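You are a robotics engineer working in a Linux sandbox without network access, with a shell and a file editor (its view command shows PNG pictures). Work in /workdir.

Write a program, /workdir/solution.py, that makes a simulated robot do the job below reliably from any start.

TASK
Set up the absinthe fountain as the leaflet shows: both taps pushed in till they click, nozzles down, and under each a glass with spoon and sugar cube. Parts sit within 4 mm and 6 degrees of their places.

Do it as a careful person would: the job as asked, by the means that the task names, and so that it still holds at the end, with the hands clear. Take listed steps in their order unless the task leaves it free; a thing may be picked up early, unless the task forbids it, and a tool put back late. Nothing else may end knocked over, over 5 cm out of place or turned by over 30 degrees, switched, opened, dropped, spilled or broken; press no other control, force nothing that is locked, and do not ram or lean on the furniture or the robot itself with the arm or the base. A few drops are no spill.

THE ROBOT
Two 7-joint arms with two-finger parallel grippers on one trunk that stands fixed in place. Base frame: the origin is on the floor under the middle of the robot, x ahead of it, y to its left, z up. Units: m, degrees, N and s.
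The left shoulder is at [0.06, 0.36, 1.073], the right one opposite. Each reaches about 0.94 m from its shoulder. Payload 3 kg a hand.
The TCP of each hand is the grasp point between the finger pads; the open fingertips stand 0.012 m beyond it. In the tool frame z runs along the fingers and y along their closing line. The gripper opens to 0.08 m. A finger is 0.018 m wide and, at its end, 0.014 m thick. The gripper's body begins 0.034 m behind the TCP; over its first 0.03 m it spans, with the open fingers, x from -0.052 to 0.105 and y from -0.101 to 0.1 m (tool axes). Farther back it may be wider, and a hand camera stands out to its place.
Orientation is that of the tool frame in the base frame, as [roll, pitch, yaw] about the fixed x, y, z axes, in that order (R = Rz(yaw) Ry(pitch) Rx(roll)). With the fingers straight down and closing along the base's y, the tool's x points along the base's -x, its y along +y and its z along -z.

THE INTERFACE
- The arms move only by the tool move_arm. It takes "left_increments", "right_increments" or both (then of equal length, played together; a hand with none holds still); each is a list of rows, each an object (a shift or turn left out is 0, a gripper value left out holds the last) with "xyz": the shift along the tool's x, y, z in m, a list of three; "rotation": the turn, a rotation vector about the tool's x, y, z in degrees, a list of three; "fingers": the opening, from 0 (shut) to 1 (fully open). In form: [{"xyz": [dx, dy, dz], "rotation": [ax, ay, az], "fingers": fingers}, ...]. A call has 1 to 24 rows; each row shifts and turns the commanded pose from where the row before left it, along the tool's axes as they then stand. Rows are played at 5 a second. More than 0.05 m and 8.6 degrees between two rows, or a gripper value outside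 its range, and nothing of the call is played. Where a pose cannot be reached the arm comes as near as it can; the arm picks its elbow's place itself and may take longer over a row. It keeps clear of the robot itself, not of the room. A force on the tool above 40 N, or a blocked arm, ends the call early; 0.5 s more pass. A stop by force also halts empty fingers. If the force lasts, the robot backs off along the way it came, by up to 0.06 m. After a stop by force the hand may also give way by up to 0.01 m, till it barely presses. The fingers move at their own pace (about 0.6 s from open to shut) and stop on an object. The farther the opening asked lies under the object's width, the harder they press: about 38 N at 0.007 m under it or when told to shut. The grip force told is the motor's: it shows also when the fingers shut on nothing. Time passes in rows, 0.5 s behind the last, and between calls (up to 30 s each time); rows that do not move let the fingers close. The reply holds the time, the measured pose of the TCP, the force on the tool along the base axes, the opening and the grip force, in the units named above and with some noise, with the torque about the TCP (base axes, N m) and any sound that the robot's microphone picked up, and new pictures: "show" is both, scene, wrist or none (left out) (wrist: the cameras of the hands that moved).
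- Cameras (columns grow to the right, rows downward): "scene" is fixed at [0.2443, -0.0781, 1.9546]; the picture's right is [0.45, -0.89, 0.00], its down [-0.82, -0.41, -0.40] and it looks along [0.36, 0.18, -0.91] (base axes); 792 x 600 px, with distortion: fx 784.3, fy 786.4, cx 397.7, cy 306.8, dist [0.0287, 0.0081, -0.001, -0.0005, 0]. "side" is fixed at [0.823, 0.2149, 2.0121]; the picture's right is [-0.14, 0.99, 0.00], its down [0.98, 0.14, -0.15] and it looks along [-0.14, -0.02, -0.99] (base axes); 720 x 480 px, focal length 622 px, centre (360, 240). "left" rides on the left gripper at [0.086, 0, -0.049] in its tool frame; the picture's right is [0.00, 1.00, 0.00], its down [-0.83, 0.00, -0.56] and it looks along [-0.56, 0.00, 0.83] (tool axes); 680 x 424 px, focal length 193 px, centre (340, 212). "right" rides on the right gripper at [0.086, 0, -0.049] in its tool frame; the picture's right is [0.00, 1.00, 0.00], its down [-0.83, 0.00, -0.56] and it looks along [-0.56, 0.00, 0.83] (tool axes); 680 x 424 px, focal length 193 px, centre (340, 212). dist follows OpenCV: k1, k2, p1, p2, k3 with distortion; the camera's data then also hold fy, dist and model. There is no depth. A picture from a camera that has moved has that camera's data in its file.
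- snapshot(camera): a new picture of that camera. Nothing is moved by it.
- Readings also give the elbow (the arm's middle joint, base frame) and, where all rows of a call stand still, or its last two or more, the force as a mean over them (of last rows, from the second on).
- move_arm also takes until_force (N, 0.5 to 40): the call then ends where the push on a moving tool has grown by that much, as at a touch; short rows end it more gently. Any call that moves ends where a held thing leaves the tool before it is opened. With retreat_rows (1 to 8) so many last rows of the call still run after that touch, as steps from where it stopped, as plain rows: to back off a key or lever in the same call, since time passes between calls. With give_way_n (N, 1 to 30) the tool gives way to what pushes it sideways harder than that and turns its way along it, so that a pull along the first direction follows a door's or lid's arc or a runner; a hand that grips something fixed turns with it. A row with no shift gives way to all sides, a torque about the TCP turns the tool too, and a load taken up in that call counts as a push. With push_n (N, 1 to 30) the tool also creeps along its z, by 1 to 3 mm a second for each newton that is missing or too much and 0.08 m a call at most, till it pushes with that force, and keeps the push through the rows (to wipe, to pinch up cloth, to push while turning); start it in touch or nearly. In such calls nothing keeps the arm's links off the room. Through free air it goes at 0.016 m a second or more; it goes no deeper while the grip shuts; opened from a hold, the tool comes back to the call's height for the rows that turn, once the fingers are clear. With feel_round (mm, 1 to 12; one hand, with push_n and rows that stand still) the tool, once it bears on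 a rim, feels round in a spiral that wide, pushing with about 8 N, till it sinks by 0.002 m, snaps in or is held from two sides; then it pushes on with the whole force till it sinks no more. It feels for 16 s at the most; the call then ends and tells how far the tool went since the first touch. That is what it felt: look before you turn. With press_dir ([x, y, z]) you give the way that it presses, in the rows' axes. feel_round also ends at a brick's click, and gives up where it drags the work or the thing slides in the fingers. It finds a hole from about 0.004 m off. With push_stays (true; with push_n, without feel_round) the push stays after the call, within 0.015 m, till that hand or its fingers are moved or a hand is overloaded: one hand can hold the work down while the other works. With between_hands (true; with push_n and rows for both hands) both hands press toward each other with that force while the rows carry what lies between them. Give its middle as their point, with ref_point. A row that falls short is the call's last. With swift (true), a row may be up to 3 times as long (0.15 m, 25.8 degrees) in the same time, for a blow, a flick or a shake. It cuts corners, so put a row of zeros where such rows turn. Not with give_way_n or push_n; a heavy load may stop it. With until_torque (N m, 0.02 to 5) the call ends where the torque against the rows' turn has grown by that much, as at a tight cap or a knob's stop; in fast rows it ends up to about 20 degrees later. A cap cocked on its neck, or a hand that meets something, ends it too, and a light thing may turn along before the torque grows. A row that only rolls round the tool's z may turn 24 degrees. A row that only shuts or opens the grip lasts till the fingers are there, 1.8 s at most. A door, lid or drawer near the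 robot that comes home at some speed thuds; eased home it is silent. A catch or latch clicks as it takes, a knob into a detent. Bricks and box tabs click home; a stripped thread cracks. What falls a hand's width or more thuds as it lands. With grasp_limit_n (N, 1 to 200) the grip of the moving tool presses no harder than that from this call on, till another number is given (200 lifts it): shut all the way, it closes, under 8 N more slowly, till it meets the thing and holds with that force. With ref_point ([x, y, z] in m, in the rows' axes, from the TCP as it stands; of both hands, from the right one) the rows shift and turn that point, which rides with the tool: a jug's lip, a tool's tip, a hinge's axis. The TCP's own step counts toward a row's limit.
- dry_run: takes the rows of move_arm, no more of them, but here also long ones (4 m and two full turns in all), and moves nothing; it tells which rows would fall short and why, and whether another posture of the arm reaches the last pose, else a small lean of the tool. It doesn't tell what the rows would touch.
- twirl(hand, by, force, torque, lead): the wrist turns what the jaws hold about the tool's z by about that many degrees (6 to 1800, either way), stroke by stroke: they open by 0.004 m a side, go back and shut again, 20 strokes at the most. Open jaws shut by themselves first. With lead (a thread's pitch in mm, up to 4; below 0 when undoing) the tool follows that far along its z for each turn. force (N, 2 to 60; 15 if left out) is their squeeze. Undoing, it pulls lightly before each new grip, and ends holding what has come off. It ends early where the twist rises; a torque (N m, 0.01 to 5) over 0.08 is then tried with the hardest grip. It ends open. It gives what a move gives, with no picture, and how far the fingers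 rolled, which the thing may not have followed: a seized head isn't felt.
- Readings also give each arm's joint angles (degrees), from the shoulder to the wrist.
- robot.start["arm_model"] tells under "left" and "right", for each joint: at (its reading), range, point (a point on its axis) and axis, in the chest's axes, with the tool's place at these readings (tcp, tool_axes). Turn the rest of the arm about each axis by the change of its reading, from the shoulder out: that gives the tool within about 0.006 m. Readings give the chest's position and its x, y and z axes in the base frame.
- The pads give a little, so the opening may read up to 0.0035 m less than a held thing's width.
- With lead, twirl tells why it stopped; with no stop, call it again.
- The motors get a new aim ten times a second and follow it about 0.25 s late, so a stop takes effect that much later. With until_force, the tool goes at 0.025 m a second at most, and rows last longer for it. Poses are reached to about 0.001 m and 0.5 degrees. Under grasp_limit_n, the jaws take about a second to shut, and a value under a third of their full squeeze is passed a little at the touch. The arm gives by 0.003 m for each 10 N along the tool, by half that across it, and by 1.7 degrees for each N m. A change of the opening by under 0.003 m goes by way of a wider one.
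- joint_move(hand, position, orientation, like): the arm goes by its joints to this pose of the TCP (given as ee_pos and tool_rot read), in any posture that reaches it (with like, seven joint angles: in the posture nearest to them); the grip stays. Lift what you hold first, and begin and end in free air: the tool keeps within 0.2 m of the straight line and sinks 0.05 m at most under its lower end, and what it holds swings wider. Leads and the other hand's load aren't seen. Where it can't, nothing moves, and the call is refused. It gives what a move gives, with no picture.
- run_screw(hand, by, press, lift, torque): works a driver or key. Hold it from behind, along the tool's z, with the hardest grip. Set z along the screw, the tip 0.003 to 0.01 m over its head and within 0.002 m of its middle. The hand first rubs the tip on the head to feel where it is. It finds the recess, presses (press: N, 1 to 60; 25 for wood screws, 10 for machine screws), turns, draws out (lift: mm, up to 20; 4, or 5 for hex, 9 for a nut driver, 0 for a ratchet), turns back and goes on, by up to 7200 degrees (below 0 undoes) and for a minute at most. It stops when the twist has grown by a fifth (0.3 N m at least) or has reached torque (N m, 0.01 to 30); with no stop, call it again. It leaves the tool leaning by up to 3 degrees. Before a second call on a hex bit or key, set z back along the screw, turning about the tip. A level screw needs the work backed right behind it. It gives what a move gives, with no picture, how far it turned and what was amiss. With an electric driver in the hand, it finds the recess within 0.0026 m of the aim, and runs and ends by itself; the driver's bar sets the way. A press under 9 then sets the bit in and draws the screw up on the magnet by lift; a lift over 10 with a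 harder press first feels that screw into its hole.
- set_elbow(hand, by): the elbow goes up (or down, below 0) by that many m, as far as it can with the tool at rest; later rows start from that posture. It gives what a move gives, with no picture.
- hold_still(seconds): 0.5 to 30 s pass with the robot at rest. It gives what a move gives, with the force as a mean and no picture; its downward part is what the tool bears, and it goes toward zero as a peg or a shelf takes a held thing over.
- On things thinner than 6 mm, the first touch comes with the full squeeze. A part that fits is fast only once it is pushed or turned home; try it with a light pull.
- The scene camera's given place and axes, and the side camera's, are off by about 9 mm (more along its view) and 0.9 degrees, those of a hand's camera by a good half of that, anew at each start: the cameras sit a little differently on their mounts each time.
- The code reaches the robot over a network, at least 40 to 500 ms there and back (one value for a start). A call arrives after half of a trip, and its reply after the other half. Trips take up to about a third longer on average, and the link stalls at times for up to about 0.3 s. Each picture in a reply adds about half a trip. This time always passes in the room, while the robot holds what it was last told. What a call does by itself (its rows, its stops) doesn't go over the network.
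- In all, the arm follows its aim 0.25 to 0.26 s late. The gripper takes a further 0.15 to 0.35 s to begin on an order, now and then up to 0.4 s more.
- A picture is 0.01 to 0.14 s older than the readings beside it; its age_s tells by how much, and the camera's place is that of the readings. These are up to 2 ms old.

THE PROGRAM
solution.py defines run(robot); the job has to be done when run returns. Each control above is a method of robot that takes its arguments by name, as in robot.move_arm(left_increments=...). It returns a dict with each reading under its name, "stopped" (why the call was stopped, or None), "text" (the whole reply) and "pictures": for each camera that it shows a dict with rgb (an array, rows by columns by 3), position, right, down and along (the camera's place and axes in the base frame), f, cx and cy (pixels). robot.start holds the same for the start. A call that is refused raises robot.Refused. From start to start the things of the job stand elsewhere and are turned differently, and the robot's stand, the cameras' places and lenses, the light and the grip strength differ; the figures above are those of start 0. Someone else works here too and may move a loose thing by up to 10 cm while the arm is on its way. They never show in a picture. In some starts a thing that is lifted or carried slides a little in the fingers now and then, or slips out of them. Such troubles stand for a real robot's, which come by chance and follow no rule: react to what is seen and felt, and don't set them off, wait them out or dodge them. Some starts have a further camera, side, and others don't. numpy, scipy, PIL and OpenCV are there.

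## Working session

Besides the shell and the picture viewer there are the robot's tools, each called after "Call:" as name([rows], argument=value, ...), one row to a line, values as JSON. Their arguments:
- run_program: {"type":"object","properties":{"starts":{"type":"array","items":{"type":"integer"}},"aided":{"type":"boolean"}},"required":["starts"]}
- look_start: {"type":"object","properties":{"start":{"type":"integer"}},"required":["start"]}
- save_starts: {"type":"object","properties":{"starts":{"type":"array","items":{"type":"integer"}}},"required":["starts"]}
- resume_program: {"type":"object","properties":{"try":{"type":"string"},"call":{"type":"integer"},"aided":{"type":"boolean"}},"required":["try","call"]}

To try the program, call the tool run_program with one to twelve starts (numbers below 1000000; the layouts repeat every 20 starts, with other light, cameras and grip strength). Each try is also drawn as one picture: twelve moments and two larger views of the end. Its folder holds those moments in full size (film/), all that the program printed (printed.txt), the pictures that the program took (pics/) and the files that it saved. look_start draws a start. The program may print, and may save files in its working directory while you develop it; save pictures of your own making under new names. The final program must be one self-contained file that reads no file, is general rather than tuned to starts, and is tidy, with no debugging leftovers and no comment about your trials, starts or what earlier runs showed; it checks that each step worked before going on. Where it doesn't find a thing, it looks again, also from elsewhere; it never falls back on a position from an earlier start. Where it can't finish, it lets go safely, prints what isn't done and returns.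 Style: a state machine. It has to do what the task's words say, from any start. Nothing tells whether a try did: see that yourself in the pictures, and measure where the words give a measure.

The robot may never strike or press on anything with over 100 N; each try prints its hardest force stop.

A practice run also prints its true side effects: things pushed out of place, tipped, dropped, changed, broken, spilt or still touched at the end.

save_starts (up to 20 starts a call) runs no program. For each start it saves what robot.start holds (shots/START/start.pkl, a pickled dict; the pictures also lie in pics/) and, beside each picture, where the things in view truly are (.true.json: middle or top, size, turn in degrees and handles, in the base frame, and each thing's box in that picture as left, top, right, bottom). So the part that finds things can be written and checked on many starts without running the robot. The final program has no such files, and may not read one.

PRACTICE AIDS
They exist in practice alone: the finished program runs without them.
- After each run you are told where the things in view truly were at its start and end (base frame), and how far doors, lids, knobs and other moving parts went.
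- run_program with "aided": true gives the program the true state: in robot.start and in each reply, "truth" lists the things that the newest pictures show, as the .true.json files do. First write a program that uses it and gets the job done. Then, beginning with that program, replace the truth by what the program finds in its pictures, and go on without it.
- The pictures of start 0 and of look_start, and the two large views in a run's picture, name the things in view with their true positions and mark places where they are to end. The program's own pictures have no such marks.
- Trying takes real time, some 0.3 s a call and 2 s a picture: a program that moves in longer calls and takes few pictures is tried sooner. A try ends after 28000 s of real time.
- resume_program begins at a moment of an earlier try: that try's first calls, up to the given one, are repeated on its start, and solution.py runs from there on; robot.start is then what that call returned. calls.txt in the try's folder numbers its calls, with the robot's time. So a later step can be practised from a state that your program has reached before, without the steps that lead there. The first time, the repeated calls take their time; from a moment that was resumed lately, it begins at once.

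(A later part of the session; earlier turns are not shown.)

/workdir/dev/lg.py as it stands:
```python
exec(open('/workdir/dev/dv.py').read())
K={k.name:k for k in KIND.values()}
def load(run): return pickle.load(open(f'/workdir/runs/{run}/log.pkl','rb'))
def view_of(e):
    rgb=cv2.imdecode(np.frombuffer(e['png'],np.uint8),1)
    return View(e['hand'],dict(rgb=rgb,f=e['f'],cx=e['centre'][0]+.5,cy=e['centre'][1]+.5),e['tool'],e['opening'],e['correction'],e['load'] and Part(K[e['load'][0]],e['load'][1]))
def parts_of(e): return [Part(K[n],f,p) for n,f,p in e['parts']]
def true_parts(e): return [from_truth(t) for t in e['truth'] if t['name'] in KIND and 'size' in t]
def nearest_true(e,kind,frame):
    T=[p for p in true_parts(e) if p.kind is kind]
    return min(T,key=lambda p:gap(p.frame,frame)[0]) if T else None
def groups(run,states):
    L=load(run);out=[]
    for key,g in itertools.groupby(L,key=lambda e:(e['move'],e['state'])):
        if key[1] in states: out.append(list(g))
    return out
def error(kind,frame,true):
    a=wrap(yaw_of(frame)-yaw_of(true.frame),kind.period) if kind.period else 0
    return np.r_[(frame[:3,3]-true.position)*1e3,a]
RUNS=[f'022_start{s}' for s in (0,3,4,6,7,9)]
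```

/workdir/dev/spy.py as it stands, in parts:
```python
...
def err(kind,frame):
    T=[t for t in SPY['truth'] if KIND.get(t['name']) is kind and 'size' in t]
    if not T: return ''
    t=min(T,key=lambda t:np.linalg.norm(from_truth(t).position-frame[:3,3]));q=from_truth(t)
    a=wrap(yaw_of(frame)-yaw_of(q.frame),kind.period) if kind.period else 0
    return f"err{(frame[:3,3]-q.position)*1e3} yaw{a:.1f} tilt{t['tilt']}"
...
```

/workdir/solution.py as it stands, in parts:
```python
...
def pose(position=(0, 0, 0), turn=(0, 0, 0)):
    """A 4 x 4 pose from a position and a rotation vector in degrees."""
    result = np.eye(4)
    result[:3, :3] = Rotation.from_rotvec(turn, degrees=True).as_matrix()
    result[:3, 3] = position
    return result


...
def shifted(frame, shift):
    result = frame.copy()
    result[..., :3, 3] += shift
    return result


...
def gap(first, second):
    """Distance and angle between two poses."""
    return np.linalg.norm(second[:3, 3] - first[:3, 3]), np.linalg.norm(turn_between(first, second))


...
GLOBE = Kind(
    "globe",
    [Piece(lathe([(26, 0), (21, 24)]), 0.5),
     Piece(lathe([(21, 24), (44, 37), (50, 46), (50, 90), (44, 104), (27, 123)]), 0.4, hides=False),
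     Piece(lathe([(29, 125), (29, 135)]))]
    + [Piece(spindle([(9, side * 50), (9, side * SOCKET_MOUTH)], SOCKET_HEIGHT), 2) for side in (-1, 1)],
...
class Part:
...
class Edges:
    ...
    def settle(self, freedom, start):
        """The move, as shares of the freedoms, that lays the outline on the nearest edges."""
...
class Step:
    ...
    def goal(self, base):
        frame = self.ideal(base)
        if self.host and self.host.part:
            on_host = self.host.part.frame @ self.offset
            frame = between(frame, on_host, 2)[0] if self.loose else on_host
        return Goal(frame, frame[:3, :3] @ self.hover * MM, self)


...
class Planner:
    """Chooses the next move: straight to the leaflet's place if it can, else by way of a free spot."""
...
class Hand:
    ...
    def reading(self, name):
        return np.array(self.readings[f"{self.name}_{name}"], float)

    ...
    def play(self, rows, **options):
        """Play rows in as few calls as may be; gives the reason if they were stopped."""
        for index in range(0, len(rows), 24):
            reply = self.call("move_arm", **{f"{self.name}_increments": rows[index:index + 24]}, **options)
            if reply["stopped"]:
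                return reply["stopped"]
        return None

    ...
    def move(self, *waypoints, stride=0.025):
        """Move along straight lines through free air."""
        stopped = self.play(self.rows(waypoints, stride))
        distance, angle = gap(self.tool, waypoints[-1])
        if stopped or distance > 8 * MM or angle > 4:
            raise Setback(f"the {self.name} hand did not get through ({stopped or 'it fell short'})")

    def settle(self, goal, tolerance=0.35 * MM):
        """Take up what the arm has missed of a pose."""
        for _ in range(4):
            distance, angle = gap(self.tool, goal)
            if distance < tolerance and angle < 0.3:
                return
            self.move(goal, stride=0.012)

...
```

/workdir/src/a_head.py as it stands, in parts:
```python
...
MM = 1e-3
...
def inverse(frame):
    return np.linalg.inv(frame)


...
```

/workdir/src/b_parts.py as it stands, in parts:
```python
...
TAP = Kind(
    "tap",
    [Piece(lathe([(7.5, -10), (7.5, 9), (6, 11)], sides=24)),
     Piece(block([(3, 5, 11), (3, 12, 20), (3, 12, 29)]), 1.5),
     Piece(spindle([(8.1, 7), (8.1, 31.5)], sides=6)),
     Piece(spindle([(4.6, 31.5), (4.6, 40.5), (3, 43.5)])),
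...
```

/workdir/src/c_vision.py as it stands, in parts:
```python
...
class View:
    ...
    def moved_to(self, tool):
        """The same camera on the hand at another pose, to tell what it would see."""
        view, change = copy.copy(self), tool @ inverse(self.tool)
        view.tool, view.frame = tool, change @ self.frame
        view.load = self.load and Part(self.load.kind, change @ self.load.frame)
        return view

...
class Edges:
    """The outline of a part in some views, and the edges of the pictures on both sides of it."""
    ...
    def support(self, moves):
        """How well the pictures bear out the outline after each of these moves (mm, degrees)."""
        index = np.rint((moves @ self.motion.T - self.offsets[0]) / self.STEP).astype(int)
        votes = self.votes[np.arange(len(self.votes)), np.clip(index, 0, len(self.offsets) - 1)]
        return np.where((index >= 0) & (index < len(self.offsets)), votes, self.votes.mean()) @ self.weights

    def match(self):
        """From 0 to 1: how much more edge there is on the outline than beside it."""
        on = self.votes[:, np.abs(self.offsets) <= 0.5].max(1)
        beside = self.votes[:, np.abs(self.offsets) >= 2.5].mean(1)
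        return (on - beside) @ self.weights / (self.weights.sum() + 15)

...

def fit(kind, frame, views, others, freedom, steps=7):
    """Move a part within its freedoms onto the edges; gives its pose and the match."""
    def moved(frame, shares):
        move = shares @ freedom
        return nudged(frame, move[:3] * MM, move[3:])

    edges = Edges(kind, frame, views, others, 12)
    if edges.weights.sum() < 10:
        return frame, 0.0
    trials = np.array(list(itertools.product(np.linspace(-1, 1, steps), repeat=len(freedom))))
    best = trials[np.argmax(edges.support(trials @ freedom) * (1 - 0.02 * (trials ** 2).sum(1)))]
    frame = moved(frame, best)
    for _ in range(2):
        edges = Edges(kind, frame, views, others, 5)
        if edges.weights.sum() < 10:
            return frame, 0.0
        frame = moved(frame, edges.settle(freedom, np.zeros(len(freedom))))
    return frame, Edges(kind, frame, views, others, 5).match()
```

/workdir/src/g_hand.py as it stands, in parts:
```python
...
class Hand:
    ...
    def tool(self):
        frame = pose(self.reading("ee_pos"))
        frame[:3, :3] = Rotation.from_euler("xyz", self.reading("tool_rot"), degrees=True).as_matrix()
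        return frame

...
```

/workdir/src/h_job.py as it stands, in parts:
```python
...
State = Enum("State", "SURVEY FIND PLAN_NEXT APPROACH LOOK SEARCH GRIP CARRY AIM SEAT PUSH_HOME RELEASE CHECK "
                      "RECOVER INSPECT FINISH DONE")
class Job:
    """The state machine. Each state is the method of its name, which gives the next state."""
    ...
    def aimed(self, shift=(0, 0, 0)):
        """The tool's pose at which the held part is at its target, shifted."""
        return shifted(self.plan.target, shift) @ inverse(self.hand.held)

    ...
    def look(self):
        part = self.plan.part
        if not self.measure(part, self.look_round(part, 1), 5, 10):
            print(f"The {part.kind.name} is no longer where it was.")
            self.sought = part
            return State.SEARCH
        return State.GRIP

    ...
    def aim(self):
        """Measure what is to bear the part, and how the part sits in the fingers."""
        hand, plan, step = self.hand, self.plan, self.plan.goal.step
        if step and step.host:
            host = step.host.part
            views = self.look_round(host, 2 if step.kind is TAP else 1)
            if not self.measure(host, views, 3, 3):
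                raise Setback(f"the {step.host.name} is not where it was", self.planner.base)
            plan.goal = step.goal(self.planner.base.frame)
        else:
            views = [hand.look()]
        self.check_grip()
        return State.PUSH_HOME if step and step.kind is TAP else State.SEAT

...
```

View /tmp/a.png

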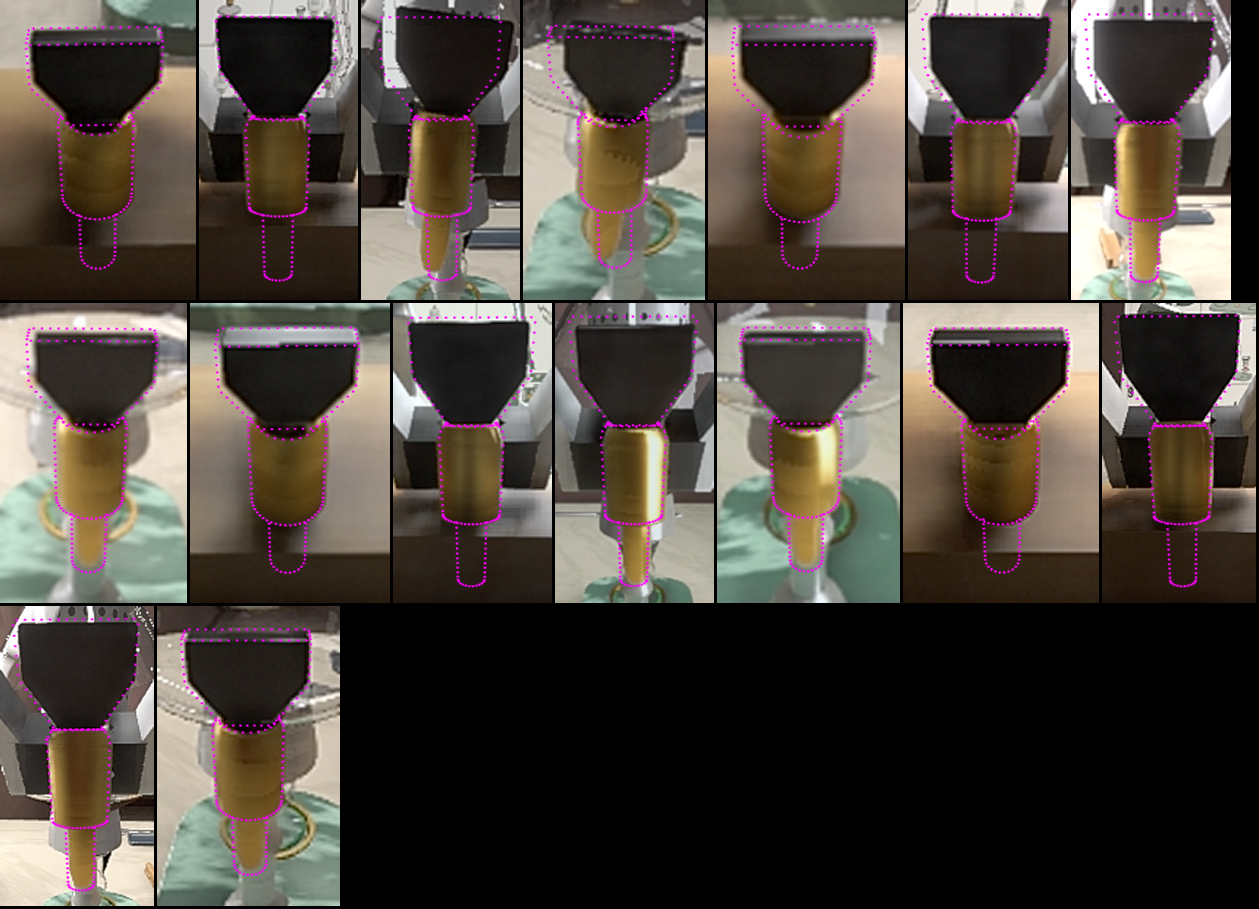

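```bash
cd /workdir; python3 - <<'E'
def sub(f,a,b):
    s=open(f).read();assert s.count(a)==1,(f,a,s.count(a));open(f,'w').write(s.replace(a,b))
sub('src/c_vision.py','def fit(kind, frame, views, others, freedom, steps=7):','def fit(kind, frame, views, others, freedom, steps=7, span=12):')
sub('src/c_vision.py','edges = Edges(kind, frame, views, others, 12)','edges = Edges(kind, frame, views, others, span)')
E
cat > /tmp/t3.py <<'E'
exec(open('/workdir/dev/lg.py').read())
def grip_freedom(kind,tool,frame,s=6,t=5):
    arm=frame[:3,3]-tool[:3,3]
    rows=[np.r_[s*tool[:3,0],0,0,0],np.r_[s*tool[:3,2],0,0,0],np.r_[np.cross(np.radians(t)*tool[:3,1],arm)/MM,t*tool[:3,1]]]
    if kind is TAP: rows.append(np.r_[0,0,0,9*frame[:3,0]])
    return np.array(rows)
def rel(tool,a,b):
    # motion a->b in tool frame at the TCP
    d=inverse(tool)@b@inverse(a)@tool
    return np.r_[d[:3,3]*1e3,Rotation.from_matrix(d[:3,:3]).as_rotvec(degrees=True)]
np.set_printoptions(precision=1)
for run in sys.argv[1:]:
  G=groups(run,('grip','aim'))
  for a,b in zip(G,G[1:]):
    if a[0]['state']=='grip' and b[0]['state']=='aim' and a[0]['move']==b[0]['move']:
        k=K[a[0]['load'][0]];r=view_of(a[0]);vs=[view_of(e).moved_to(r.tool) for e in b];f0=r.load.frame
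        fr=grip_freedom(k,r.tool,f0)
        f1,m1=fit(k,f0,[r],[],fr,9,20);f2,m2=fit(k,f0,vs,[],fr,9,20);m0=Edges(k,f0,vs,[],5).match()
        te=np.mean([inverse(e['tool'])[:3,:3]@(nearest_true(e,k,e['load'][1]).position-e['load'][1][:3,3]) for e in b],0)*1e3
        fe=inverse(r.tool)[:3,:3]@(f2[:3,3]-f0[:3,3])*1e3
        print(run[-1],k.name[:5].ljust(5),'ref',rel(r.tool,f0,f1)[[0,2,4]+[3]*(k is TAP)],'%.2f'%m1,'aim',rel(r.tool,f0,f2)[[0,2,4]+[3]*(k is TAP)],'%.2f/%.2f'%(m2,m0),'org true',te[[0,2]],'fit',fe[[0,2]])
E
python3 /tmp/t3.py 022_start7 022_start4 022_start6 | sed 's/  */ /g;s/\[ /[/g'
```

```text
7 stem ref [-0.4 0.1 -0. ] 0.43 aim [-1.7 1.5 0.6] 0.42/0.40 org true [-0.5 0.7] fit [-0.3 0.9]
7 globe ref [0.3 -0.5 -0.3] 0.31 aim [-0.5 0.1 -0.8] 0.31/0.29 org true [0.2 0.2] fit [-2.5 0.1]
7 baske ref [1.1 -1. 0.1] 0.51 aim [0.8 -0.9 -0.3] 0.52/0.47 org true [-0.3 -0.2] fit [0.4 -0.9]
7 lid ref [0.8 -0.6 -3.9] 0.52 aim [4.8 0.2 -2.3] 0.54/-0.07 org true [4.8 0.4] fit [3.4 0.2]
7 glass ref [-1. 1.1 0.2] 0.31 aim [-1.5 1.6 0.7] 0.33/0.26 org true [0.1 0.1] fit [-0.5 0.8]
7 glass ref [-1.2 1.5 -0.5] 0.31 aim [-1.5 2.5 -0.1] 0.27/0.11 org true [-1.1 1.7] fit [-1.7 2.7]
7 glass ref [2.9 -2.7 -4.3] 0.40 aim [0.6 0.4 -0.8] 0.41/0.19 org true [0.1 0.3] fit [-0.6 1.2]
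7 spoon ref [1.1 -2.3 0.9] 0.36 aim [4.2 -2.7 2.6] 0.32/0.14 org true [6. 2.4] fit [5.2 1. ]
7 spoon ref [0.2 -1.6 0.7] 0.33 aim [3.4 -2.1 3.6] 0.27/0.20 org true [5.8 5.1] fit [4.8 2.9]
7 spoon ref [2.5 -2.6 -1.1] 0.31 aim [2.9 -2.1 0.6] 0.33/0.32 org true [0.2 0.7] fit [3.1 -1.3]
7 spoon ref [4. -2.4 0.5] 0.33 aim [3.5 -3.1 -1.5] 0.27/0.27 org true [0.6 -0.1] fit [3.1 -4.9]
7 cube ref [-3.9 1.1 -1.2] 0.27 aim [-4.8 2.6 4.6] 0.51/0.34 org true [-0.9 0.2] fit [-3.5 2. ]
7 cube ref [-1.2 1. -2.4] 0.37 aim [-1.4 1.4 -1.2] 0.31/0.28 org true [0.3 0.2] fit [-1.6 1.2]
7 cube ref [0.8 6. -3. ] 0.31 aim [-2.5 2.3 2.3] 0.50/0.53 org true [-0.2 0.3] fit [-2. 1.9]
7 tap ref [1. 1.4 6.4 -0.3] 0.53 aim [2.2 2.1 6.4 -6.4] 0.54/0.08 org true [1.6 1.3] fit [2. 0.2]
7 tap ref [0.6 -1.7 -3.9 -8.8] 0.38 aim [0. -1.5 -1.4 -10. ] 0.39/0.09 org true [2.4 2.6] fit [-0. -1.2]
4 stem ref [0.7 -0.1 -0.1] 0.44 aim [0.5 -0.2 -0.2] 0.37/0.36 org true [0.5 0.1] fit [0.1 -0.2]
4 globe ref [0.3 -0.5 -0.2] 0.35 aim [0.4 1.7 -0.4] 0.38/0.14 org true [-0.5 2. ] fit [-0.4 1.7]
4 baske ref [1.4 -1.2 -0.2] 0.46 aim [1.4 -1.1 -0.2] 0.49/0.41 org true [-0.1 -0.3] fit [1.2 -1.1]
4 lid ref [1.2 -0.9 -5. ] 0.48 aim [0.3 -0.3 -2.2] 0.52/0.48 org true [0.4 -0.6] fit [-1. -0.3]
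4 glass ref [-1.7 6.8 -1.7] 0.44 aim [4.2 -1.2 -3.7] 0.32/0.09 org true [2.4 0.7] fit [-1.2 2.4]
4 glass ref [-1.2 1.7 -2.1] 0.25 aim [-1.1 1.6 -2.2] 0.28/0.28 org true [-0.5 0.3] fit [-4.9 1.6]
4 glass ref [1.9 4. -1.8] 0.37 aim [-0.4 5.7 -1.7] 0.37/0.23 org true [0.1 0.1] fit [-2.7 7.4]
4 spoon ref [6.2 -3.9 2.5] 0.28 aim [3.8 -2.4 1. ] 0.32/0.32 org true [0.6 -0.3] fit [3.9 -1. ]
4 spoon ref [2.1 -2.9 0.4] 0.19 aim [6.5 -4. 1. ] 0.28/0.27 org true [0.7 -0.6] fit [6.8 -2.5]
4 cube ref [0.1 -1.1 5.9] 0.33 aim [-1.4 0.9 -0.4] 0.38/0.36 org true [-0. -0.6] fit [-1.5 0.9]
4 cube ref [-4.2 2.2 -3.9] 0.56 aim [-2.1 0.6 -5.1] 0.45/0.44 org true [0.5 -0.9] fit [-3.4 1.4]
4 tap ref [1.1 0.7 5.7 -0.6] 0.52 aim [1.9 0.8 6.7 -0.6] 0.55/0.42 org true [1.8 -1.4] fit [1.7 -1.2]
4 tap ref [0.7 1.1 5.7 0.5] 0.52 aim [-0.4 0.1 -0. 0.1] 0.46/0.45 org true [1.4 -1.2] fit [-0.4 0.1]
6 base ref [0.7 -1.1 0.8] 0.24 aim [-0. -1.2 -1.6] 0.22/0.21 org true [0.3 0.4] fit [-1. -1.1]
6 glass ref [-1.2 0.4 0.5] 0.29 aim [-0.6 -0.3 0.2] 0.27/0.26 org true [-0.5 -0.1] fit [-0.2 -0.3]
6 cube ref [-5.1 2.1 4.3] 0.41 aim [-0.5 0.1 -1.4] 0.42/0.38 org true [0.1 -0.4] fit [-0.9 -0.1]
6 stem ref [0.4 0.1 -0.3] 0.51 aim [0.2 0.1 -0.3] 0.46/0.44 org true [-0.3 0.4] fit [-0.5 0.1]
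6 globe ref [-0.1 -0.4 -0. ] 0.24 aim [-4.4 4.7 3.1] 0.32/0.24 org true [-0.1 0.4] fit [2.5 3. ]
6 baske ref [0.9 -0.6 -0.2] 0.51 aim [0.7 -0.4 -0.2] 0.46/0.47 org true [-0.9 0.5] fit [0.4 -0.4]
6 lid ref [-0.8 0.2 -0.2] 0.39 aim [-0.7 0.4 1.6] 0.37/0.35 org true [0.7 0.8] fit [0.2 -0.1]
6 glass ref [-3.9 3.9 2.1] 0.36 aim [-4. 3.8 2.2] 0.32/0.24 org true [0.7 0.2] fit [-0.9 1.5]
6 glass ref [-1.2 1.3 -0.2] 0.34 aim [-1.2 1.3 -0.3] 0.36/0.20 org true [0.5 0.4] fit [-1.6 1.6]
6 spoon ref [-0. 0. -0.] 0.59 aim [-0.1 0.1 0.1] 0.53/0.53 org true [-0.2 0.6] fit [0. -0.]
6 spoon ref [4.3 -3.2 -3. ] 0.29 aim [3.6 -2.2 0.5] 0.38/0.35 org true [0.4 0.3] fit [3.8 -1.4]
6 cube ref [-3.3 1.5 -0.6] 0.31 aim [-1.1 0.2 1.2] 0.30/0.26 org true [-0.2 0.1] fit [-0.8 0.1]
6 cube ref [-4.3 2.3 0.2] 0.38 aim [-1.5 0.7 -5.4] 0.39/0.37 org true [-0.2 0.3] fit [-2.8 0.6]
6 cube ref [-4.7 2.2 -3.8] 0.29 aim [-2.7 1.7 -1.1] 0.41/0.46 org true [-0.3 0.6] fit [-3. 1.9]
6 tap ref [-1.6 0.2 0.2 -0. ] 0.49 aim [-0.9 0.3 0.7 -0.1] 0.59/0.59 org true [0.9 -0.5] fit [-0.9 0.1]
6 tap ref [-2.8 0.5 0.7 -0.8] 0.41 aim [-3.4 0.6 -0.5 -0.6] 0.43/0.31 org true [1.2 -0.4] fit [-3.3 0.7]
```

```bash
cd /workdir; cat > /tmp/t3.py <<'E'
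exec(open('/workdir/dev/lg.py').read())
def grip_freedom(kind,tool,frame,s=6,t=5):
    arm=frame[:3,3]-tool[:3,3]
    rows=[np.r_[s*tool[:3,0],0,0,0],np.r_[s*tool[:3,2],0,0,0],np.r_[np.cross(np.radians(t)*tool[:3,1],arm)/MM,t*tool[:3,1]]]
    if kind is TAP: rows.append(np.r_[0,0,0,12*frame[:3,0]])
    return np.array(rows)
def track(r,vs,pen):
    k,f0=r.load.kind,r.load.frame
    fr=grip_freedom(k,r.tool,f0)
    first=Edges(k,f0,[r],[],3);now=[Edges(k,f0,[v],[],23) for v in vs]
    pattern=first.votes-first.votes.mean(1,keepdims=True)
    votes=np.mean([e.votes for e in now if len(e.votes)==len(pattern)],0)
    e=copy.copy(first);e.offsets=now[0].offsets[6:-6]
    e.votes=np.einsum('ijk,ik->ij',np.lib.stride_tricks.sliding_window_view(votes,13,1),pattern)
    e.votes=ndimage.gaussian_filter1d(e.votes,0.7,axis=1)
    own=(pattern**2).sum(1)@e.weights
    best=np.zeros(len(fr))
    for size in (1,.3,.1):
        trials=best+size*np.array(list(itertools.product(np.linspace(-1,1,9),repeat=len(fr))))
        sc=e.support(trials@fr)/own
        j=np.argmax(sc-pen*(trials**2).sum(1));best=trials[j]
    return best,fr,sc[j],e.support(np.zeros((1,6)))[0]/own
np.set_printoptions(precision=1)
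for run in sys.argv[1:]:
  G=groups(run,('grip','aim'))
  for a,b in zip(G,G[1:]):
    if a[0]['state']=='grip' and b[0]['state']=='aim' and a[0]['move']==b[0]['move']:
        k=K[a[0]['load'][0]];r=view_of(a[0]);vs=[view_of(e).moved_to(r.tool) for e in b];f0=r.load.frame
        for v in vs: v.opening=r.opening
        best,fr,s1,s0=track(r,vs,.03)
        T=lambda e:inverse(e['tool'])[:3,:3]@(nearest_true(e,k,e['load'][1]).position-e['load'][1][:3,3])*1e3
        te=np.mean([T(e) for e in b],0)-T(a[0])
        fe=r.tool[:3,:3].T@(best@fr)[:3]
        if s1>1.08*s0 or np.abs(te).max()>1.3 or s1<.35: print(run[-1],k.name[:5].ljust(5),best*[6,6,5,12][:len(best)],'%.2f/%.2f'%(s1,s0),'org true',te[[0,2]],'fit',fe[[0,2]])
E
python3 /tmp/t3.py 022_start{7,4,6,0,3,9} | sed 's/  */ /g;s/\[ /[/g'
```

```text
7 lid [3.9 1. -0.2] 0.53/-0.12 org true [4.4 0.5] fit [3.7 1.1]
7 glass [-0.2 0.4 -0.1] 0.65/0.58 org true [0.4 0.1] fit [-0.3 0.6]
7 spoon [-0.3 1.8 1.2] 0.50/0.04 org true [4.9 2.6] fit [0.1 3.6]
7 spoon [-1.5 3. 2.1] 0.54/0.21 org true [4.6 5.4] fit [-0.8 6. ]
7 cube [1.3 -0.2 1.8] 0.51/0.42 org true [-0.3 0. ] fit [1.8 -0.4]
7 cube [-0.3 0.3 0.5] 0.48/0.43 org true [0.4 0.5] fit [-0.2 0.4]
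7 tap [0.3 0.3 -1.5 6.9] 0.55/0.03 org true [1.3 1.4] fit [0.3 0.7]
7 tap [-0.4 -0.8 2.4 5.1] 0.40/0.03 org true [0.9 2.6] fit [-0.4 -1.4]
4 globe [0. 2.2 0. ] 0.55/0.19 org true [-0.2 2.4] fit [-0. 2.3]
4 glass [1. 1.8 0.4] 0.51/-0.04 org true [1.6 1.8] fit [1.6 1.4]
4 cube [0.4 2.2 1.1] 0.54/0.39 org true [-0.4 0.2] fit [0.8 2.1]
4 cube [1.2 -1.2 -2. ] 0.54/0.48 org true [0.5 -0.3] fit [0.7 -0.9]
6 cube [4.4 -2. -4.5] 0.69/0.44 org true [0.5 -0.5] fit [3.2 -2.7]
6 lid [0.2 -0.2 0.2] 0.35/0.34 org true [0.1 0.7] fit [0.3 -0.2]
6 cube [2. 0.3 4.5] 0.58/0.27 org true [-0.3 -0.2] fit [3.2 -0.2]
6 cube [2.5 -1.7 -2.3] 0.61/0.42 org true [0.2 -0. ] fit [2. -1.7]
6 cube [1.9 -3.6 -0.1] 0.57/0.15 org true [-0. 0.2] fit [1.9 -3.6]
6 tap [0. 0.2 -0.6 0. ] 0.66/0.51 org true [-0.2 -0.4] fit [0. 0.3]
0 stem [-1.4 1.4 0.8] 0.58/0.53 org true [0.5 -0.2] fit [0.2 0.3]
0 cube [0.3 -0.3 -0.4] 0.67/0.60 org true [0.2 -0.3] fit [0.2 -0.4]
3 cube [3.3 -1.7 -0.9] 0.40/0.34 org true [0.1 -0.1] fit [3.1 -1.8]
3 tap [0. 0.4 0.2 -0.3] 0.54/0.43 org true [0.2 -0.2] fit [-0. 0.4]
3 tap [-1.2 1.3 0.8 0.6] 0.60/0.51 org true [-0.4 -0.1] fit [-1.2 1.1]
9 stem [-0.6 3. 0.1] 0.42/0.30 org true [-0.3 2.4] fit [-0.3 3. ]
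9 globe [0. 0.2 -0.5] 0.54/0.49 org true [0. 0.7] fit [-1.1 0.1]
9 lid [0.6 -0.2 0.5] 0.67/0.62 org true [-0.7 0.1] fit [0.9 -0.3]
9 spoon [-4.1 2.6 -0.1] 0.40/0.33 org true [-0.2 0.1] fit [-4.1 2.4]
9 cube [-1.2 1.5 4.8] 0.85/0.66 org true [0.2 0.2] fit [0.1 0.9]
9 cube [0.6 0. 1.2] 0.58/0.40 org true [-0.5 -0.2] fit [0.8 0.3]
9 cube [-1.3 0.8 1.2] 0.48/0.41 org true [0. -0.] fit [-1. 0.5]
9 tap [-0.3 -0. -2.2 0.3] 0.61/0.41 org true [-0.2 -0.2] fit [-0.3 0.7]
```

```bash
cd /workdir; for r in 015_start0 016_start0 017_start6 018_start6 019_start6 020_start0 020_start4 013_start0 012_start0; do echo $r $(wc -l < runs/$r/calls.txt) $(head -c 150 runs/$r/printed.txt | tr '\n' ' '); done; cat runs/016_start0/printed.txt | cut -c1-170 | head -50; cat dev/y2.py
```

```text
015_start0 217 Traceback (most recent call last): File "<frozen runpy>", line 203, in _run_module_as_main File "<frozen runpy>", line 88, in _run_code File "/o
016_start0 224
017_start6 32 [ 14.8 60.5 9.4 59. -13.1 53.6 -69.7] 0.0365 [-0.4 0.6 3.3] [([0.815, 0.085, 0.76], 84.0, 0)] 0.0432 [ 0.2 0.5 -0.3] [([0.815, 0.085, 0.76],
018_start6 35 [ 15. 61.8 9.6 55.1 -11.8 58.1 -70.7] [ 0.4 0.3 -0.6] 0.0001 [0.4 1. 0. ] [([0.791, 0.154, 0.76], 82.0, 0)] 0.0001 [ 0.2 0.5 -0.3] [([0.791,
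019_start6 40 [0.816, 0.085, 0.76] 84.0 [0.6 0.25 1.05] [0.816, 0.085, 0.76] 84.0 [0.82 0.09 0.93] [0.816, 0.085, 0.76] 84.0 [0.82 0.09 0.86] [ 15.8 66.7 8.7 5
020_start0 32 Traceback (most recent call last): File "solution.py", line 1967, in run try: _run(robot) ~~~~^^^^^^^ File "solution.py", line 1892,
020_start4 32 Traceback (most recent call last): File "solution.py", line 1967, in run try: _run(robot) ~~~~^^^^^^^ File "solution.py", line 1892,
013_start0 408 in [19.83 0.53 1.7 ] [-0.16 -0.52 -0.3 ] [] [] ([0.762, 0.231, 0.76], 0) ([0.762, 0.231, 0.948], 0) ([0.77, 0.312, 0.939], 90) 0 [20.99 -0.07 1.7 ]
012_start0 444 (0, -1.2) [11.73 0.22 -1.3 ] [-0.47 0.76 -0.3 ] [] [([0.762, 0.23, 0.949], 0), ([0.771, 0.32, 0.936], 90)] (0, -1.2) [14.37 -0.15 -0.2 ] [-2.67 -0.4
def run(robot):
  try:
    R=dict(robot.start);H={h:Hand(robot,h,R) for h in HANDS};arms={h:H[h].arm for h in HANDS}
    P=[from_truth(t) for t in R['truth'] if t['name'] in KIND and 'size' in t]
    print(len(P))
    d=-.135;room=Room(.74,.52,d-.14,d+.87,upright((1.005,d+.295,.87))@pose(turn=(0,-60,0)))
    base=[p for p in P if p.kind is BASE][0]
    H['left'].move(tool_pose((.42,.33,1.08)));H['right'].move(tool_pose((.42,-.35,1.08)))
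    park={h:H[h].joints for h in HANDS}
    last=None
    for k,g in goals(base):
        pl=[plan_move(arms,p,g,lambda h:Obstacles(room,P)) for p in P if p.kind is k and not p.placed]
        p=min([p for p in pl if p],key=lambda p:p.cost);print(desc(p),R['t'])
        h=H[p.hand];part=p.part
        def travel(h,q):
            for w in h.arm.joint_path(h.joints,q,hand_balls(h.width),Obstacles(room,P)): h.take_posture(w)
            print('  dq',h.joints-q,R['t'])
        if last and last is not h: travel(last,park[last.name])
        last=h
        travel(h,p.posture);h.set_fingers(p.grasp.opening)
        G=part.frame@p.grasp.frame
        h.settle(raised(G,LOOK_HEIGHT));snap(h,k.name+' look')
        h.move(raised(G,.02));h.move(G,stride=.01);h.settle(G);snap(h,k.name+' at')
        h.set_fingers(0,grasp_limit_n=15 if k in(CUBE,GLASS) else 200)
        W=[w@p.grasp.frame for w in p.route.waypoints(part.frame,shifted(p.target,g.hover))]
        h.move(raised(G,FIRST_LIFT),stride=.01);print('  w',h.width,h.force());snap(h,k.name+' held')
        h.move(*W);h.settle(W[-1]);snap(h,k.name+' hover')
        if k is TAP: break
        t=h.feel(-g.hover-(0,0,.02),4 if k not in(CUBE,SPOON) else 2)
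        print('  seat',t,(h.tool@inverse(p.grasp.frame))[:3,3]*1e3-p.target[:3,3]*1e3,h.reading('force'),[l for l in R['text'].split('\n') if 'sound' in l.lower()])
        h.set_fingers(p.grasp.release);h.move(*way_out(h.tool)[1:],stride=.012);snap(h,k.name+' out')
        print('  truth',truth(robot,k),g.frame[:3,3]*1e3)
        part.frame=g.frame;part.placed=True
  finally: pickle.dump(LOG,open('log.pkl','wb'))
```

```bash
cd /workdir; cat runs/012_start0/printed.txt | cut -c1-62 | head -40 | paste - - ; echo; sed -n '/^def run/,$p' runs/013_start0/solution.py | head -50; cut -c1-70 runs/013_start0/printed.txt | head -24 | paste - -
```

```text
(0, -1.2) [11.73  0.22 -1.3 ] [-0.47  0.76 -0.3 ] [] [([0.762,	(0, -1.2) [14.37 -0.15 -0.2 ] [-2.67 -0.43  0.5 ] [] [([0.761,
(0, -1.2) [17.34  0.31  0.1 ] [-2.53  0.18  0.5 ] [] [([0.761,	(1.2, 0) [13.09  1.85  0.  ] [-1.39 -0.12 -0.5 ] [] [([0.761, 
(1.2, 0) [15.85  1.29 -0.1 ] [-1.23  0.29 -0.7 ] [] [([0.761, 	(1.2, 0) [17.91  1.77  1.  ] [-2.97 -1.57  0.7 ] [] [([0.761, 
(-1.2, 0) [13.34 -1.04  0.8 ] [ 0.02 -0.2   0.8 ] [] [([0.762,	(-1.2, 0) [15.41 -1.76  1.5 ] [-2.85  0.45  2.1 ] [] [([0.762,
(-1.2, 0) [17.69 -1.46  2.6 ] [-3.71  1.08  4.1 ] [] [([0.761,	(0, 1.2) [13.15  0.05  1.  ] [-0.24 -0.72 -0.9 ] [] [([0.762, 
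(0, 1.2) [15.36 -0.06  1.8 ] [-3.66  0.58  2.3 ] [] [([0.762, 	(0, 1.2) [17.66  0.14  2.8 ] [-3.82 -1.14  3.  ] [] [([0.762, 
(0, 2.4) [13.85  0.01  2.7 ] [0.3  0.03 0.  ] [] [([0.762, 0.2	(0, 2.4) [16.93  0.38  2.4 ] [ 0.26  0.42 -2.1 ] [] [([0.762, 
(0, 2.4) [20.47  0.08  2.4 ] [ 0.42 -0.16 -1.6 ] [] [([0.762, 	open [20.46  0.18  2.8 ] [ 0.03 -0.4  -0.1 ] [] [([0.762, 0.23
out [ 1.78  0.36 53.8 ] [ 0.12 -0.19  0.6 ] [] [([0.762, 0.231	

def run(robot):
  try:
    R=dict(robot.start);H={h:Hand(robot,h,R) for h in HANDS};h=H['left']
    d=-np.array([np.cos(np.radians(85)),np.sin(np.radians(85)),0]);e=np.cross((0,0,1),d);T0=h.tool;p0=T0[:3,3]
    def rep(i,s=None):
        r=robot.snapshot(camera='side');tr=r['truth']
        g=[(t['centre'],t['tilt']) for t in tr if t['name'] in('fountain base','fountain globe',) or t['name']=='fountain tap' and t['centre'][2]>.9]
        q=(h.tool[:3,3]-p0)*1e3;F=h.reading('force')
        print(i,np.array([q@d,q@e,q[2]]),np.array([F@d,F@e,F[2]]),[l[:80] for l in odd(R)],[l for l in r['text'].split('\n') if 'soun' in l or 'click' in l],*g)
        return -F@d
    S=shifted(T0,d*.008+np.array([0,0,1.8*MM]));h.move(S,stride=.004);h.settle(S,.0002)
    T=h.tool[:3,:3].T
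    h.play([{'xyz':(T@d*.002).tolist()}]*6+[{},{}]);rep('in')
    for i in range(14):
        s=h.play([{'xyz':(T@d*.002).tolist()}]+[{},{}])
        if rep(i)>20 or odd(R): break
    h.play([{'xyz':(T@d*-.002).tolist()}]*(i+1)+[{},{}]);rep('back')
    h.play([{'xyz':(T@d*-.002).tolist()}]*2+[{},{}]);rep('pull')
    h.play([{'xyz':(T@d*.002).tolist()}]*3+[{},{}]);rep('again')
    h.set_fingers(.026);rep('open');h.move(*way_out(h.tool)[1:],stride=.012);snap(h,'out');rep('out')
  finally: pickle.dump(LOG,open('log.pkl','wb'))
in [19.83  0.53  1.7 ] [-0.16 -0.52 -0.3 ] [] [] ([0.762, 0.231, 0.76]	0 [20.99 -0.07  1.7 ] [ 0.95  0.59 -0.1 ] [] [] ([0.762, 0.231, 0.76],
1 [22.96  0.3   2.3 ] [-1.95  0.43  0.4 ] [] [] ([0.762, 0.231, 0.76],	2 [24.66  0.35  3.2 ] [-2.9  -0.15  1.7 ] ['heard: snap'] [] ([0.762, 
back [20.07  0.05  1.7 ] [ 1.9   0.07 -1.3 ] [] [] ([0.762, 0.231, 0.7	pull [16.64  0.25  0.9 ] [ 3.42 -0.1  -1.8 ] [] [] ([0.762, 0.231, 0.7
again [21.17  0.15  1.3 ] [-0.39 -0.13 -3.7 ] [] [] ([0.762, 0.231, 0.	open [21.17  0.15  1.2 ] [-0.61  0.05 -0.1 ] [] [] ([0.762, 0.231, 0.7
out [ 2.97 -0.64 52.8 ] [ 0.62 -1.35  0.6 ] [] [] ([0.762, 0.231, 0.76	
```

```bash
cd /workdir; cat > dev/bench.py <<'E'

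# ---- tap bench
_steps=leaflet_steps
def leaflet_steps():
    S=_steps()
    for s in S[3:11]: s.part=Part(s.kind,pose((5,5,5)),True)
    return S
Planner.clear_ahead=lambda self:None
Planner.scene_before0=Planner.scene_before
def bench(self):
    hand,frame=self.hand,self.plan.goal.frame
    along,across=frame[:3,0],frame[:3,1:3]
    def where(): return (inverse(frame)@hand.tool@hand.held)[:3,3]*1e3
    for method in ('plain','give','round'):
        for off in ((0,0),(1.5,0),(-1.5,0),(0,1.5),(0,-1.5),(3,0),(-3,0),(0,3),(0,-3)):
            sh=across@np.array(off)*MM
            hand.settle(self.aimed(sh-.014*along),.2*MM);hand.sounds.clear();t=hand.readings['t']
            try:
                if method=='plain': st=hand.play(hand.rows([self.aimed(sh+.009*along)],1*MM),until_force=7)
                if method=='give': st=hand.play(hand.rows([self.aimed(sh+.009*along)],1*MM),until_force=7,give_way_n=1.5)
                if method=='round':
                    hand.move(self.aimed(sh-.012*along),stride=.002)
                    st=hand.play([{}]*4,push_n=5,feel_round=4,press_dir=(hand.tool[:3,:3].T@along).tolist())
            except self.hands['left'].robot.Refused as e: print('refused',e);break
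            w=where();txt=[l[:150] for l in hand.readings['text'].split('\n') if 'felt' in l or 'feel' in l or 'gave' in l]
            print(method,off,w,'ang%.1f'%gap(hand.tool,self.aimed())[1],hand.reading('force')@frame[:3,:3],'stop' if st else '',[s[7:] for s in hand.sounds],'%.0fs'%(hand.readings['t']-t),txt if off in((0,0),(3,0)) else '',end=' ')
            hand.sounds.clear()
            hand.move(shifted(hand.tool,(-14-w[0])*MM*along),stride=.002);print([s[7:] for s in hand.sounds])
        hand.look();print('  truth',[(t['name'][-5:],t['centre'],t['yaw'],t['tilt']) for t in SPY['truth'] if t['name'] in('fountain base','fountain globe')],err(TAP,hand.tool@hand.held),'aim',err(GLOBE,self.steps[2].part.frame))
    hand.load=None
    return State.DONE
Job.push_home=bench
E
sed -i 's/if not self.measure(host, views, 3, 3):/if not self.measure(host, views, 3, 3) and not self.measure(self.planner.base, views, 3, 3):/' src/h_job.py
cat src/*.py dev/spy.py dev/bench.py > solution.py
```

```text
(no output)
```

Call:
run_program(starts=[0,3], aided=true)

```text
start 0: the program ran to its end; ended at 573 s after 306 calls; force stops 0; side effects: fountain tap b is still touched; picture: runs/023_start0/film.png
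truly, at the start (base frame, m): fountain base middle [0.762, 0.231, 0.76], turned -95.0 degrees; fountain stem middle [0.896, 0.593, 0.812], turned 95.0 degrees; fountain globe middle [0.755, 0.482, 0.807], turned -126.0 degrees; ice basket middle [0.625, 0.391, 0.778], turned -50.0 degrees; fountain lid middle [0.735, 0.641, 0.761], turned -140.0 degrees; absinthe glass middle [0.84, -0.005, 0.789], turned 127.0 degrees; absinthe spoon middle [0.592, -0.004, 0.758], turned -166.0 degrees; sugar cube middle [0.786, -0.123, 0.748], turned -98.0 degrees; absinthe glass middle [0.891, -0.174, 0.789], turned 45.0 degrees; absinthe spoon middle [0.608, -0.068, 0.758], turned -166.0 degrees; sugar cube middle [0.569, -0.207, 0.748], turned -106.0 degrees; fountain tap middle [0.626, 0.228, 0.776], turned -93.0 degrees; fountain tap middle [0.62, 0.128, 0.776], turned -93.0 degrees; tap block middle [0.623, 0.178, 0.753], turned -93.0 degrees
truly, at the end (base frame, m): fountain base middle [0.762, 0.231, 0.76], turned -95.0 degrees; fountain stem middle [0.762, 0.231, 0.828], turned 85.0 degrees; fountain globe middle [0.762, 0.231, 0.948], turned -95.0 degrees; ice basket middle [0.625, 0.391, 0.778], turned -50.0 degrees; fountain lid middle [0.735, 0.641, 0.761], turned -140.0 degrees; absinthe glass middle [0.84, -0.005, 0.789], turned 127.0 degrees; absinthe spoon middle [0.592, -0.004, 0.758], turned -166.0 degrees; sugar cube middle [0.786, -0.123, 0.748], turned -98.0 degrees; absinthe glass middle [0.891, -0.174, 0.789], turned 45.0 degrees; absinthe spoon middle [0.608, -0.068, 0.758], turned -166.0 degrees; sugar cube middle [0.569, -0.207, 0.748], turned -106.0 degrees; fountain tap middle [0.626, 0.228, 0.776], turned -93.0 degrees; fountain tap middle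 [0.753, 0.14, 0.935], turned -6.0 degrees; tap block middle [0.623, 0.178, 0.753], turned -93.0 degrees; leaflet middle [1.012, 0.159, 0.873], turned -89.0 degrees; spoon rest middle [0.611, -0.033, 0.748], turned -76.0 degrees
 2.5] stop ['snap'] 6s [] []
plain (1.5, 0) [-5.   2.2  0.5] ang0.3 [-3.2 -0.1 -0.5] stop [] 4s  []
plain (-1.5, 0) [ 2.7 -1.1  1.2] ang0.3 [-2.6 -0.7  1.2] stop ['snap'] 6s  []
plain (0, 1.5) [5.7 0.4 3.1] ang0.7 [-5.   0.3  2.1]  ['snap'] 6s  []
plain (0, -1.5) [-0.7 -0.1  0.2] ang0.4 [-2.4 -1.   1.6] stop ['snap'] 5s  ['pop']
plain (3, 0) [-5.1  3.   1.3] ang0.6 [-3.1  0.5  0.1] stop [] 4s [] []
plain (-3, 0) [ 3.8 -2.3  2. ] ang0.4 [-1.6 -0.3  2.1] stop ['snap'] 6s  []
plain (0, 3) [7.3 0.2 4.6] ang0.9 [-5.4 -1.3 -0.3]  ['snap'] 6s  ['pop']
plain (0, -3) [-5.5 -0.2 -1.8] ang0.4 [-2.9 -0.6  0.2] stop [] 4s  []
  truth [(' base', [0.762, 0.231, 0.76], -95.0, 0), ('globe', [0.762, 0.231, 0.948], -95.0, 0)] err[ 0.3  0.9 -0.9] yaw-0.2 tilt90 aim err[-0.3  1.  -0.6] yaw-1.2 tilt0
give (0, 0) [6.3 0.  4.4] ang0.8 [-5.3  0.   2.5]  ['snap'] 5s [] []
give (1.5, 0) [-4.7  2.3  1.2] ang0.4 [-2.4 -0.2 -0.4] stop [] 4s  []
give (-1.5, 0) [ 6.  -1.8  3.7] ang0.4 [-5.   0.3  2.2]  ['snap'] 5s  []
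give (0, 1.5) [6.1 0.1 4. ] ang0.8 [-5.4 -0.3  2. ]  ['snap'] 6s  []
give (0, -1.5) [ 5.9 -0.3  4.7] ang2.0 [-1.8 -0.5  0.9] stop ['snap'] 6s  ['pop']
give (3, 0) [-4.7  2.5  2.5] ang0.7 [-2.3  0.4 -0.5] stop [] 4s [] []
give (-3, 0) [ 5.5 -2.6  3.2] ang0.9 [-4.9 -0.3  0.8]  ['snap'] 5s  ['pop']
give (0, 3) [6.6 0.3 4.2] ang0.4 [-5.9 -0.2  1. ]  ['snap'] 6s  []
give (0, -3) [ 6.6 -0.6  4.3] ang1.1 [-5.3 -0.3  0.4]  ['snap'] 5s  []
  truth [(' base', [0.762, 0.231, 0.76], -95.0, 0), ('globe', [0.761, 0.225, 0.95], -96.0, 0)] err[ 0.2  0.5 -0.5] yaw-0.0 tilt90 aim err[ 0.7  7.  -1.6] yaw-0.2 tilt0
round (0, 0) [ 3.7 -0.1  3. ] ang1.6 [-2.2  1.  -0.5] stop ['snap'] 5s [] ['pop']
round (1.5, 0) [-5.   2.1  0.9] ang0.1 [-2.  -0.5  0.4] stop [] 4s  []
round (-1.5, 0) [ 5.8 -1.4  3.6] ang1.4 [-2.9 -0.2 -0.4] stop ['snap'] 5s  ['pop']
round (0, 1.5) [ 6.2 -0.5  4.5] ang1.0 [-2.1  0.5 -1.5] stop ['snap'] 5s  ['pop']
round (0, -1.5) [ 0.9 -0.7  1.1] ang0.4 [-1.8  0.6 -0.2] stop ['snap'] 5s  []
round (3, 0) [-3.7  5.3  1.3] ang0.3 [-1.7  0.4  0. ] stop [] 6s [] []
round (-3, 0) [ 4.9 -3.6  3.4] ang1.5 [-1.8  1.4  0.3] stop ['snap'] 5s  ['pop']
round (0, 3) [6.3 0.  4.7] ang1.4 [-2.5  0.  -1.6] stop ['snap'] 5s  ['pop']
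round (0, -3) [ 8.8 -1.5 -4.7] ang0.7 [-1.4  0.   0.4] stop [] 11s  []
  truth [(' base', [0.762, 0.231, 0.76], -95.0, 0), ('globe', [0.762, 0.231, 0.948], -95.0, 0)] err[ 0.2  0.5 -0.7] yaw0.1 tilt90 aim err[-0.3  1.  -0.6] yaw-1.2 tilt0
Not done: left tap, right tap.

start 3: the program ran to its end; ended at 671 s after 338 calls; force stops 0; side effects: fountain tap a on the floor; fountain tap b on the floor; picture: runs/023_start3/film.png
truly, at the start (base frame, m): fountain base middle [0.732, 0.22, 0.76], turned -86.0 degrees; fountain stem middle [0.672, 0.431, 0.812], turned -71.0 degrees; fountain globe middle [0.793, 0.467, 0.807], turned 28.0 degrees; ice basket middle [0.707, 0.665, 0.778], turned 7.0 degrees; fountain lid middle [0.924, 0.548, 0.761], turned 1.0 degrees; absinthe glass middle [0.609, -0.222, 0.789], turned 67.0 degrees; absinthe spoon middle [0.603, 0.014, 0.758], turned 175.0 degrees; sugar cube middle [0.848, 0.246, 0.748], turned 98.0 degrees; absinthe glass middle [0.774, -0.048, 0.789], turned -2.0 degrees; absinthe spoon middle [0.597, -0.052, 0.758], turned 175.0 degrees; sugar cube middle [0.555, -0.111, 0.748], turned 172.0 degrees; fountain tap middle [0.586, 0.212, 0.776], turned -82.0 degrees; fountain tap middle [0.6, 0.113, 0.776], turned -82.0 degrees; spoon rest middle [0.611, -0.02, 0.748], turned -95.0 degrees; sugar dish middle [0.66, -0.135, 0.744], turned 0.0 degrees; tap block middle [0.594, 0.163, 0.753], turned -82.0 degrees
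truly, at the end (base frame, m): fountain base middle [0.732, 0.22, 0.76], turned -86.0 degrees; fountain stem middle [0.731, 0.219, 0.828], turned -86.0 degrees; fountain globe middle [0.731, 0.219, 0.948], turned 94.0 degrees; ice basket middle [0.707, 0.665, 0.778], turned 7.0 degrees; fountain lid middle [0.924, 0.548, 0.761], turned 1.0 degrees; absinthe glass middle [0.609, -0.222, 0.789], turned 67.0 degrees; absinthe spoon middle [0.603, 0.014, 0.758], turned 175.0 degrees; sugar cube middle [0.848, 0.246, 0.748], turned 98.0 degrees; absinthe glass middle [0.774, -0.048, 0.789], turned -2.0 degrees; absinthe spoon middle [0.597, -0.052, 0.758], turned 175.0 degrees; sugar cube middle [0.555, -0.111, 0.748], turned 172.0 degrees; fountain tap middle [0.292, -0.211, 0.009], turned 29.0 degrees; fountain tap middle [1.054, 0.053, 0.009], turned -36.0 degrees; tap block middle [0.594, 0.162, 0.753], turned -82.0 degrees; back bar lamp switch rocker middle [0.57, 0.735, 1.193], turned to 7.0 degrees (shut -7.0, open 7.0)
truly, parts that move: back bar lamp switch rocker turns from -7 (shut) to 7 (open) degrees: 7 at the start, 7 to 7 on the way, 7 at the end
plain (0, 0) [-2.2  0.1  1.4] ang0.1 [-1.9 -1.   2.1] stop [] 4s [] []
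plain (1.5, 0) [6.8 2.3 2.7] ang0.5 [-5.8 -0.   3.8]  ['snap'] 6s  Setback in PUSH_HOME: the left hand did not get through (it fell short).
plain (0, 0) [6.4 1.  3.2] ang0.2 [-4.8 -1.4  3.5]  ['snap'] 5s [] ['pop']
plain (1.5, 0) [2.5 0.8 1.5] ang0.8 [-1.8 -0.7  1.6] stop ['snap'] 6s  ['pop']
plain (-1.5, 0) [ 4.5 -1.9  2.2] ang0.6 [-1.7  0.7 -0.2] stop ['snap'] 6s  ['pop']
plain (0, 1.5) [6.2 0.2 2.6] ang0.3 [-3.3 -0.6  2.2]  ['snap'] 6s  ['pop']
plain (0, -1.5) [2.6 0.5 1. ] ang0.5 [-2.7 -1.4  0.4] stop ['snap'] 5s  ['pop']
plain (3, 0) [2.6 4.  1.1] ang0.5 [-2.3 -0.7  1.3] stop ['snap'] 6s [] ['pop']
plain (-3, 0) [-3.3 -4.2  1.9] ang0.1 [-2.4  0.  -0.3] stop [] 4s  []
plain (0, 3) [ 6.5 -0.2  3.8] ang0.1 [-1.2 -0.7 -0.4]  [] 6s  []
plain (0, -3) [-4.1  0.7  0.7] ang0.6 [-2.   0.   1.1] stop [] 4s  []
  truth [(' base', [0.732, 0.22, 0.76], -86.0, 0), ('globe', [0.731, 0.22, 0.948], 95.0, 0)] err[ 0.4 -0.5  0.9] yaw-0.0 tilt92 aim err[ 1.  -0.4  0.1] yaw0.8 tilt0
give (0, 0) [5.5 0.1 2.8] ang0.8 [-4.9 -1.4  2.3]  ['snap'] 5s [] ['pop']
give (1.5, 0) [5.9 2.5 3.1] ang0.8 [-5.5  0.3  3.6]  ['snap'] 6s  ['pop']
give (-1.5, 0) [ 3.9 -0.5  2.3] ang0.6 [-2.2 -0.5  0. ] stop ['snap'] 5s  ['pop']
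give (0, 1.5) [7.  0.1 4.4] ang0.6 [-4.9 -1.5  1.5]  ['snap'] 6s  ['pop']
give (0, -1.5) [7.5 0.9 4.7] ang1.1 [-3.3  0.8 -0.1]  ['snap'] 7s  ['pop']
give (3, 0) [5.3 2.9 3.5] ang0.8 [-4.5 -0.   1.6]  ['snap'] 6s [] Setback in PUSH_HOME: the left hand did not get through (it fell short).
The tap is no longer where it was.
The tap was not found again.
Not done: left tap, right tap.
```

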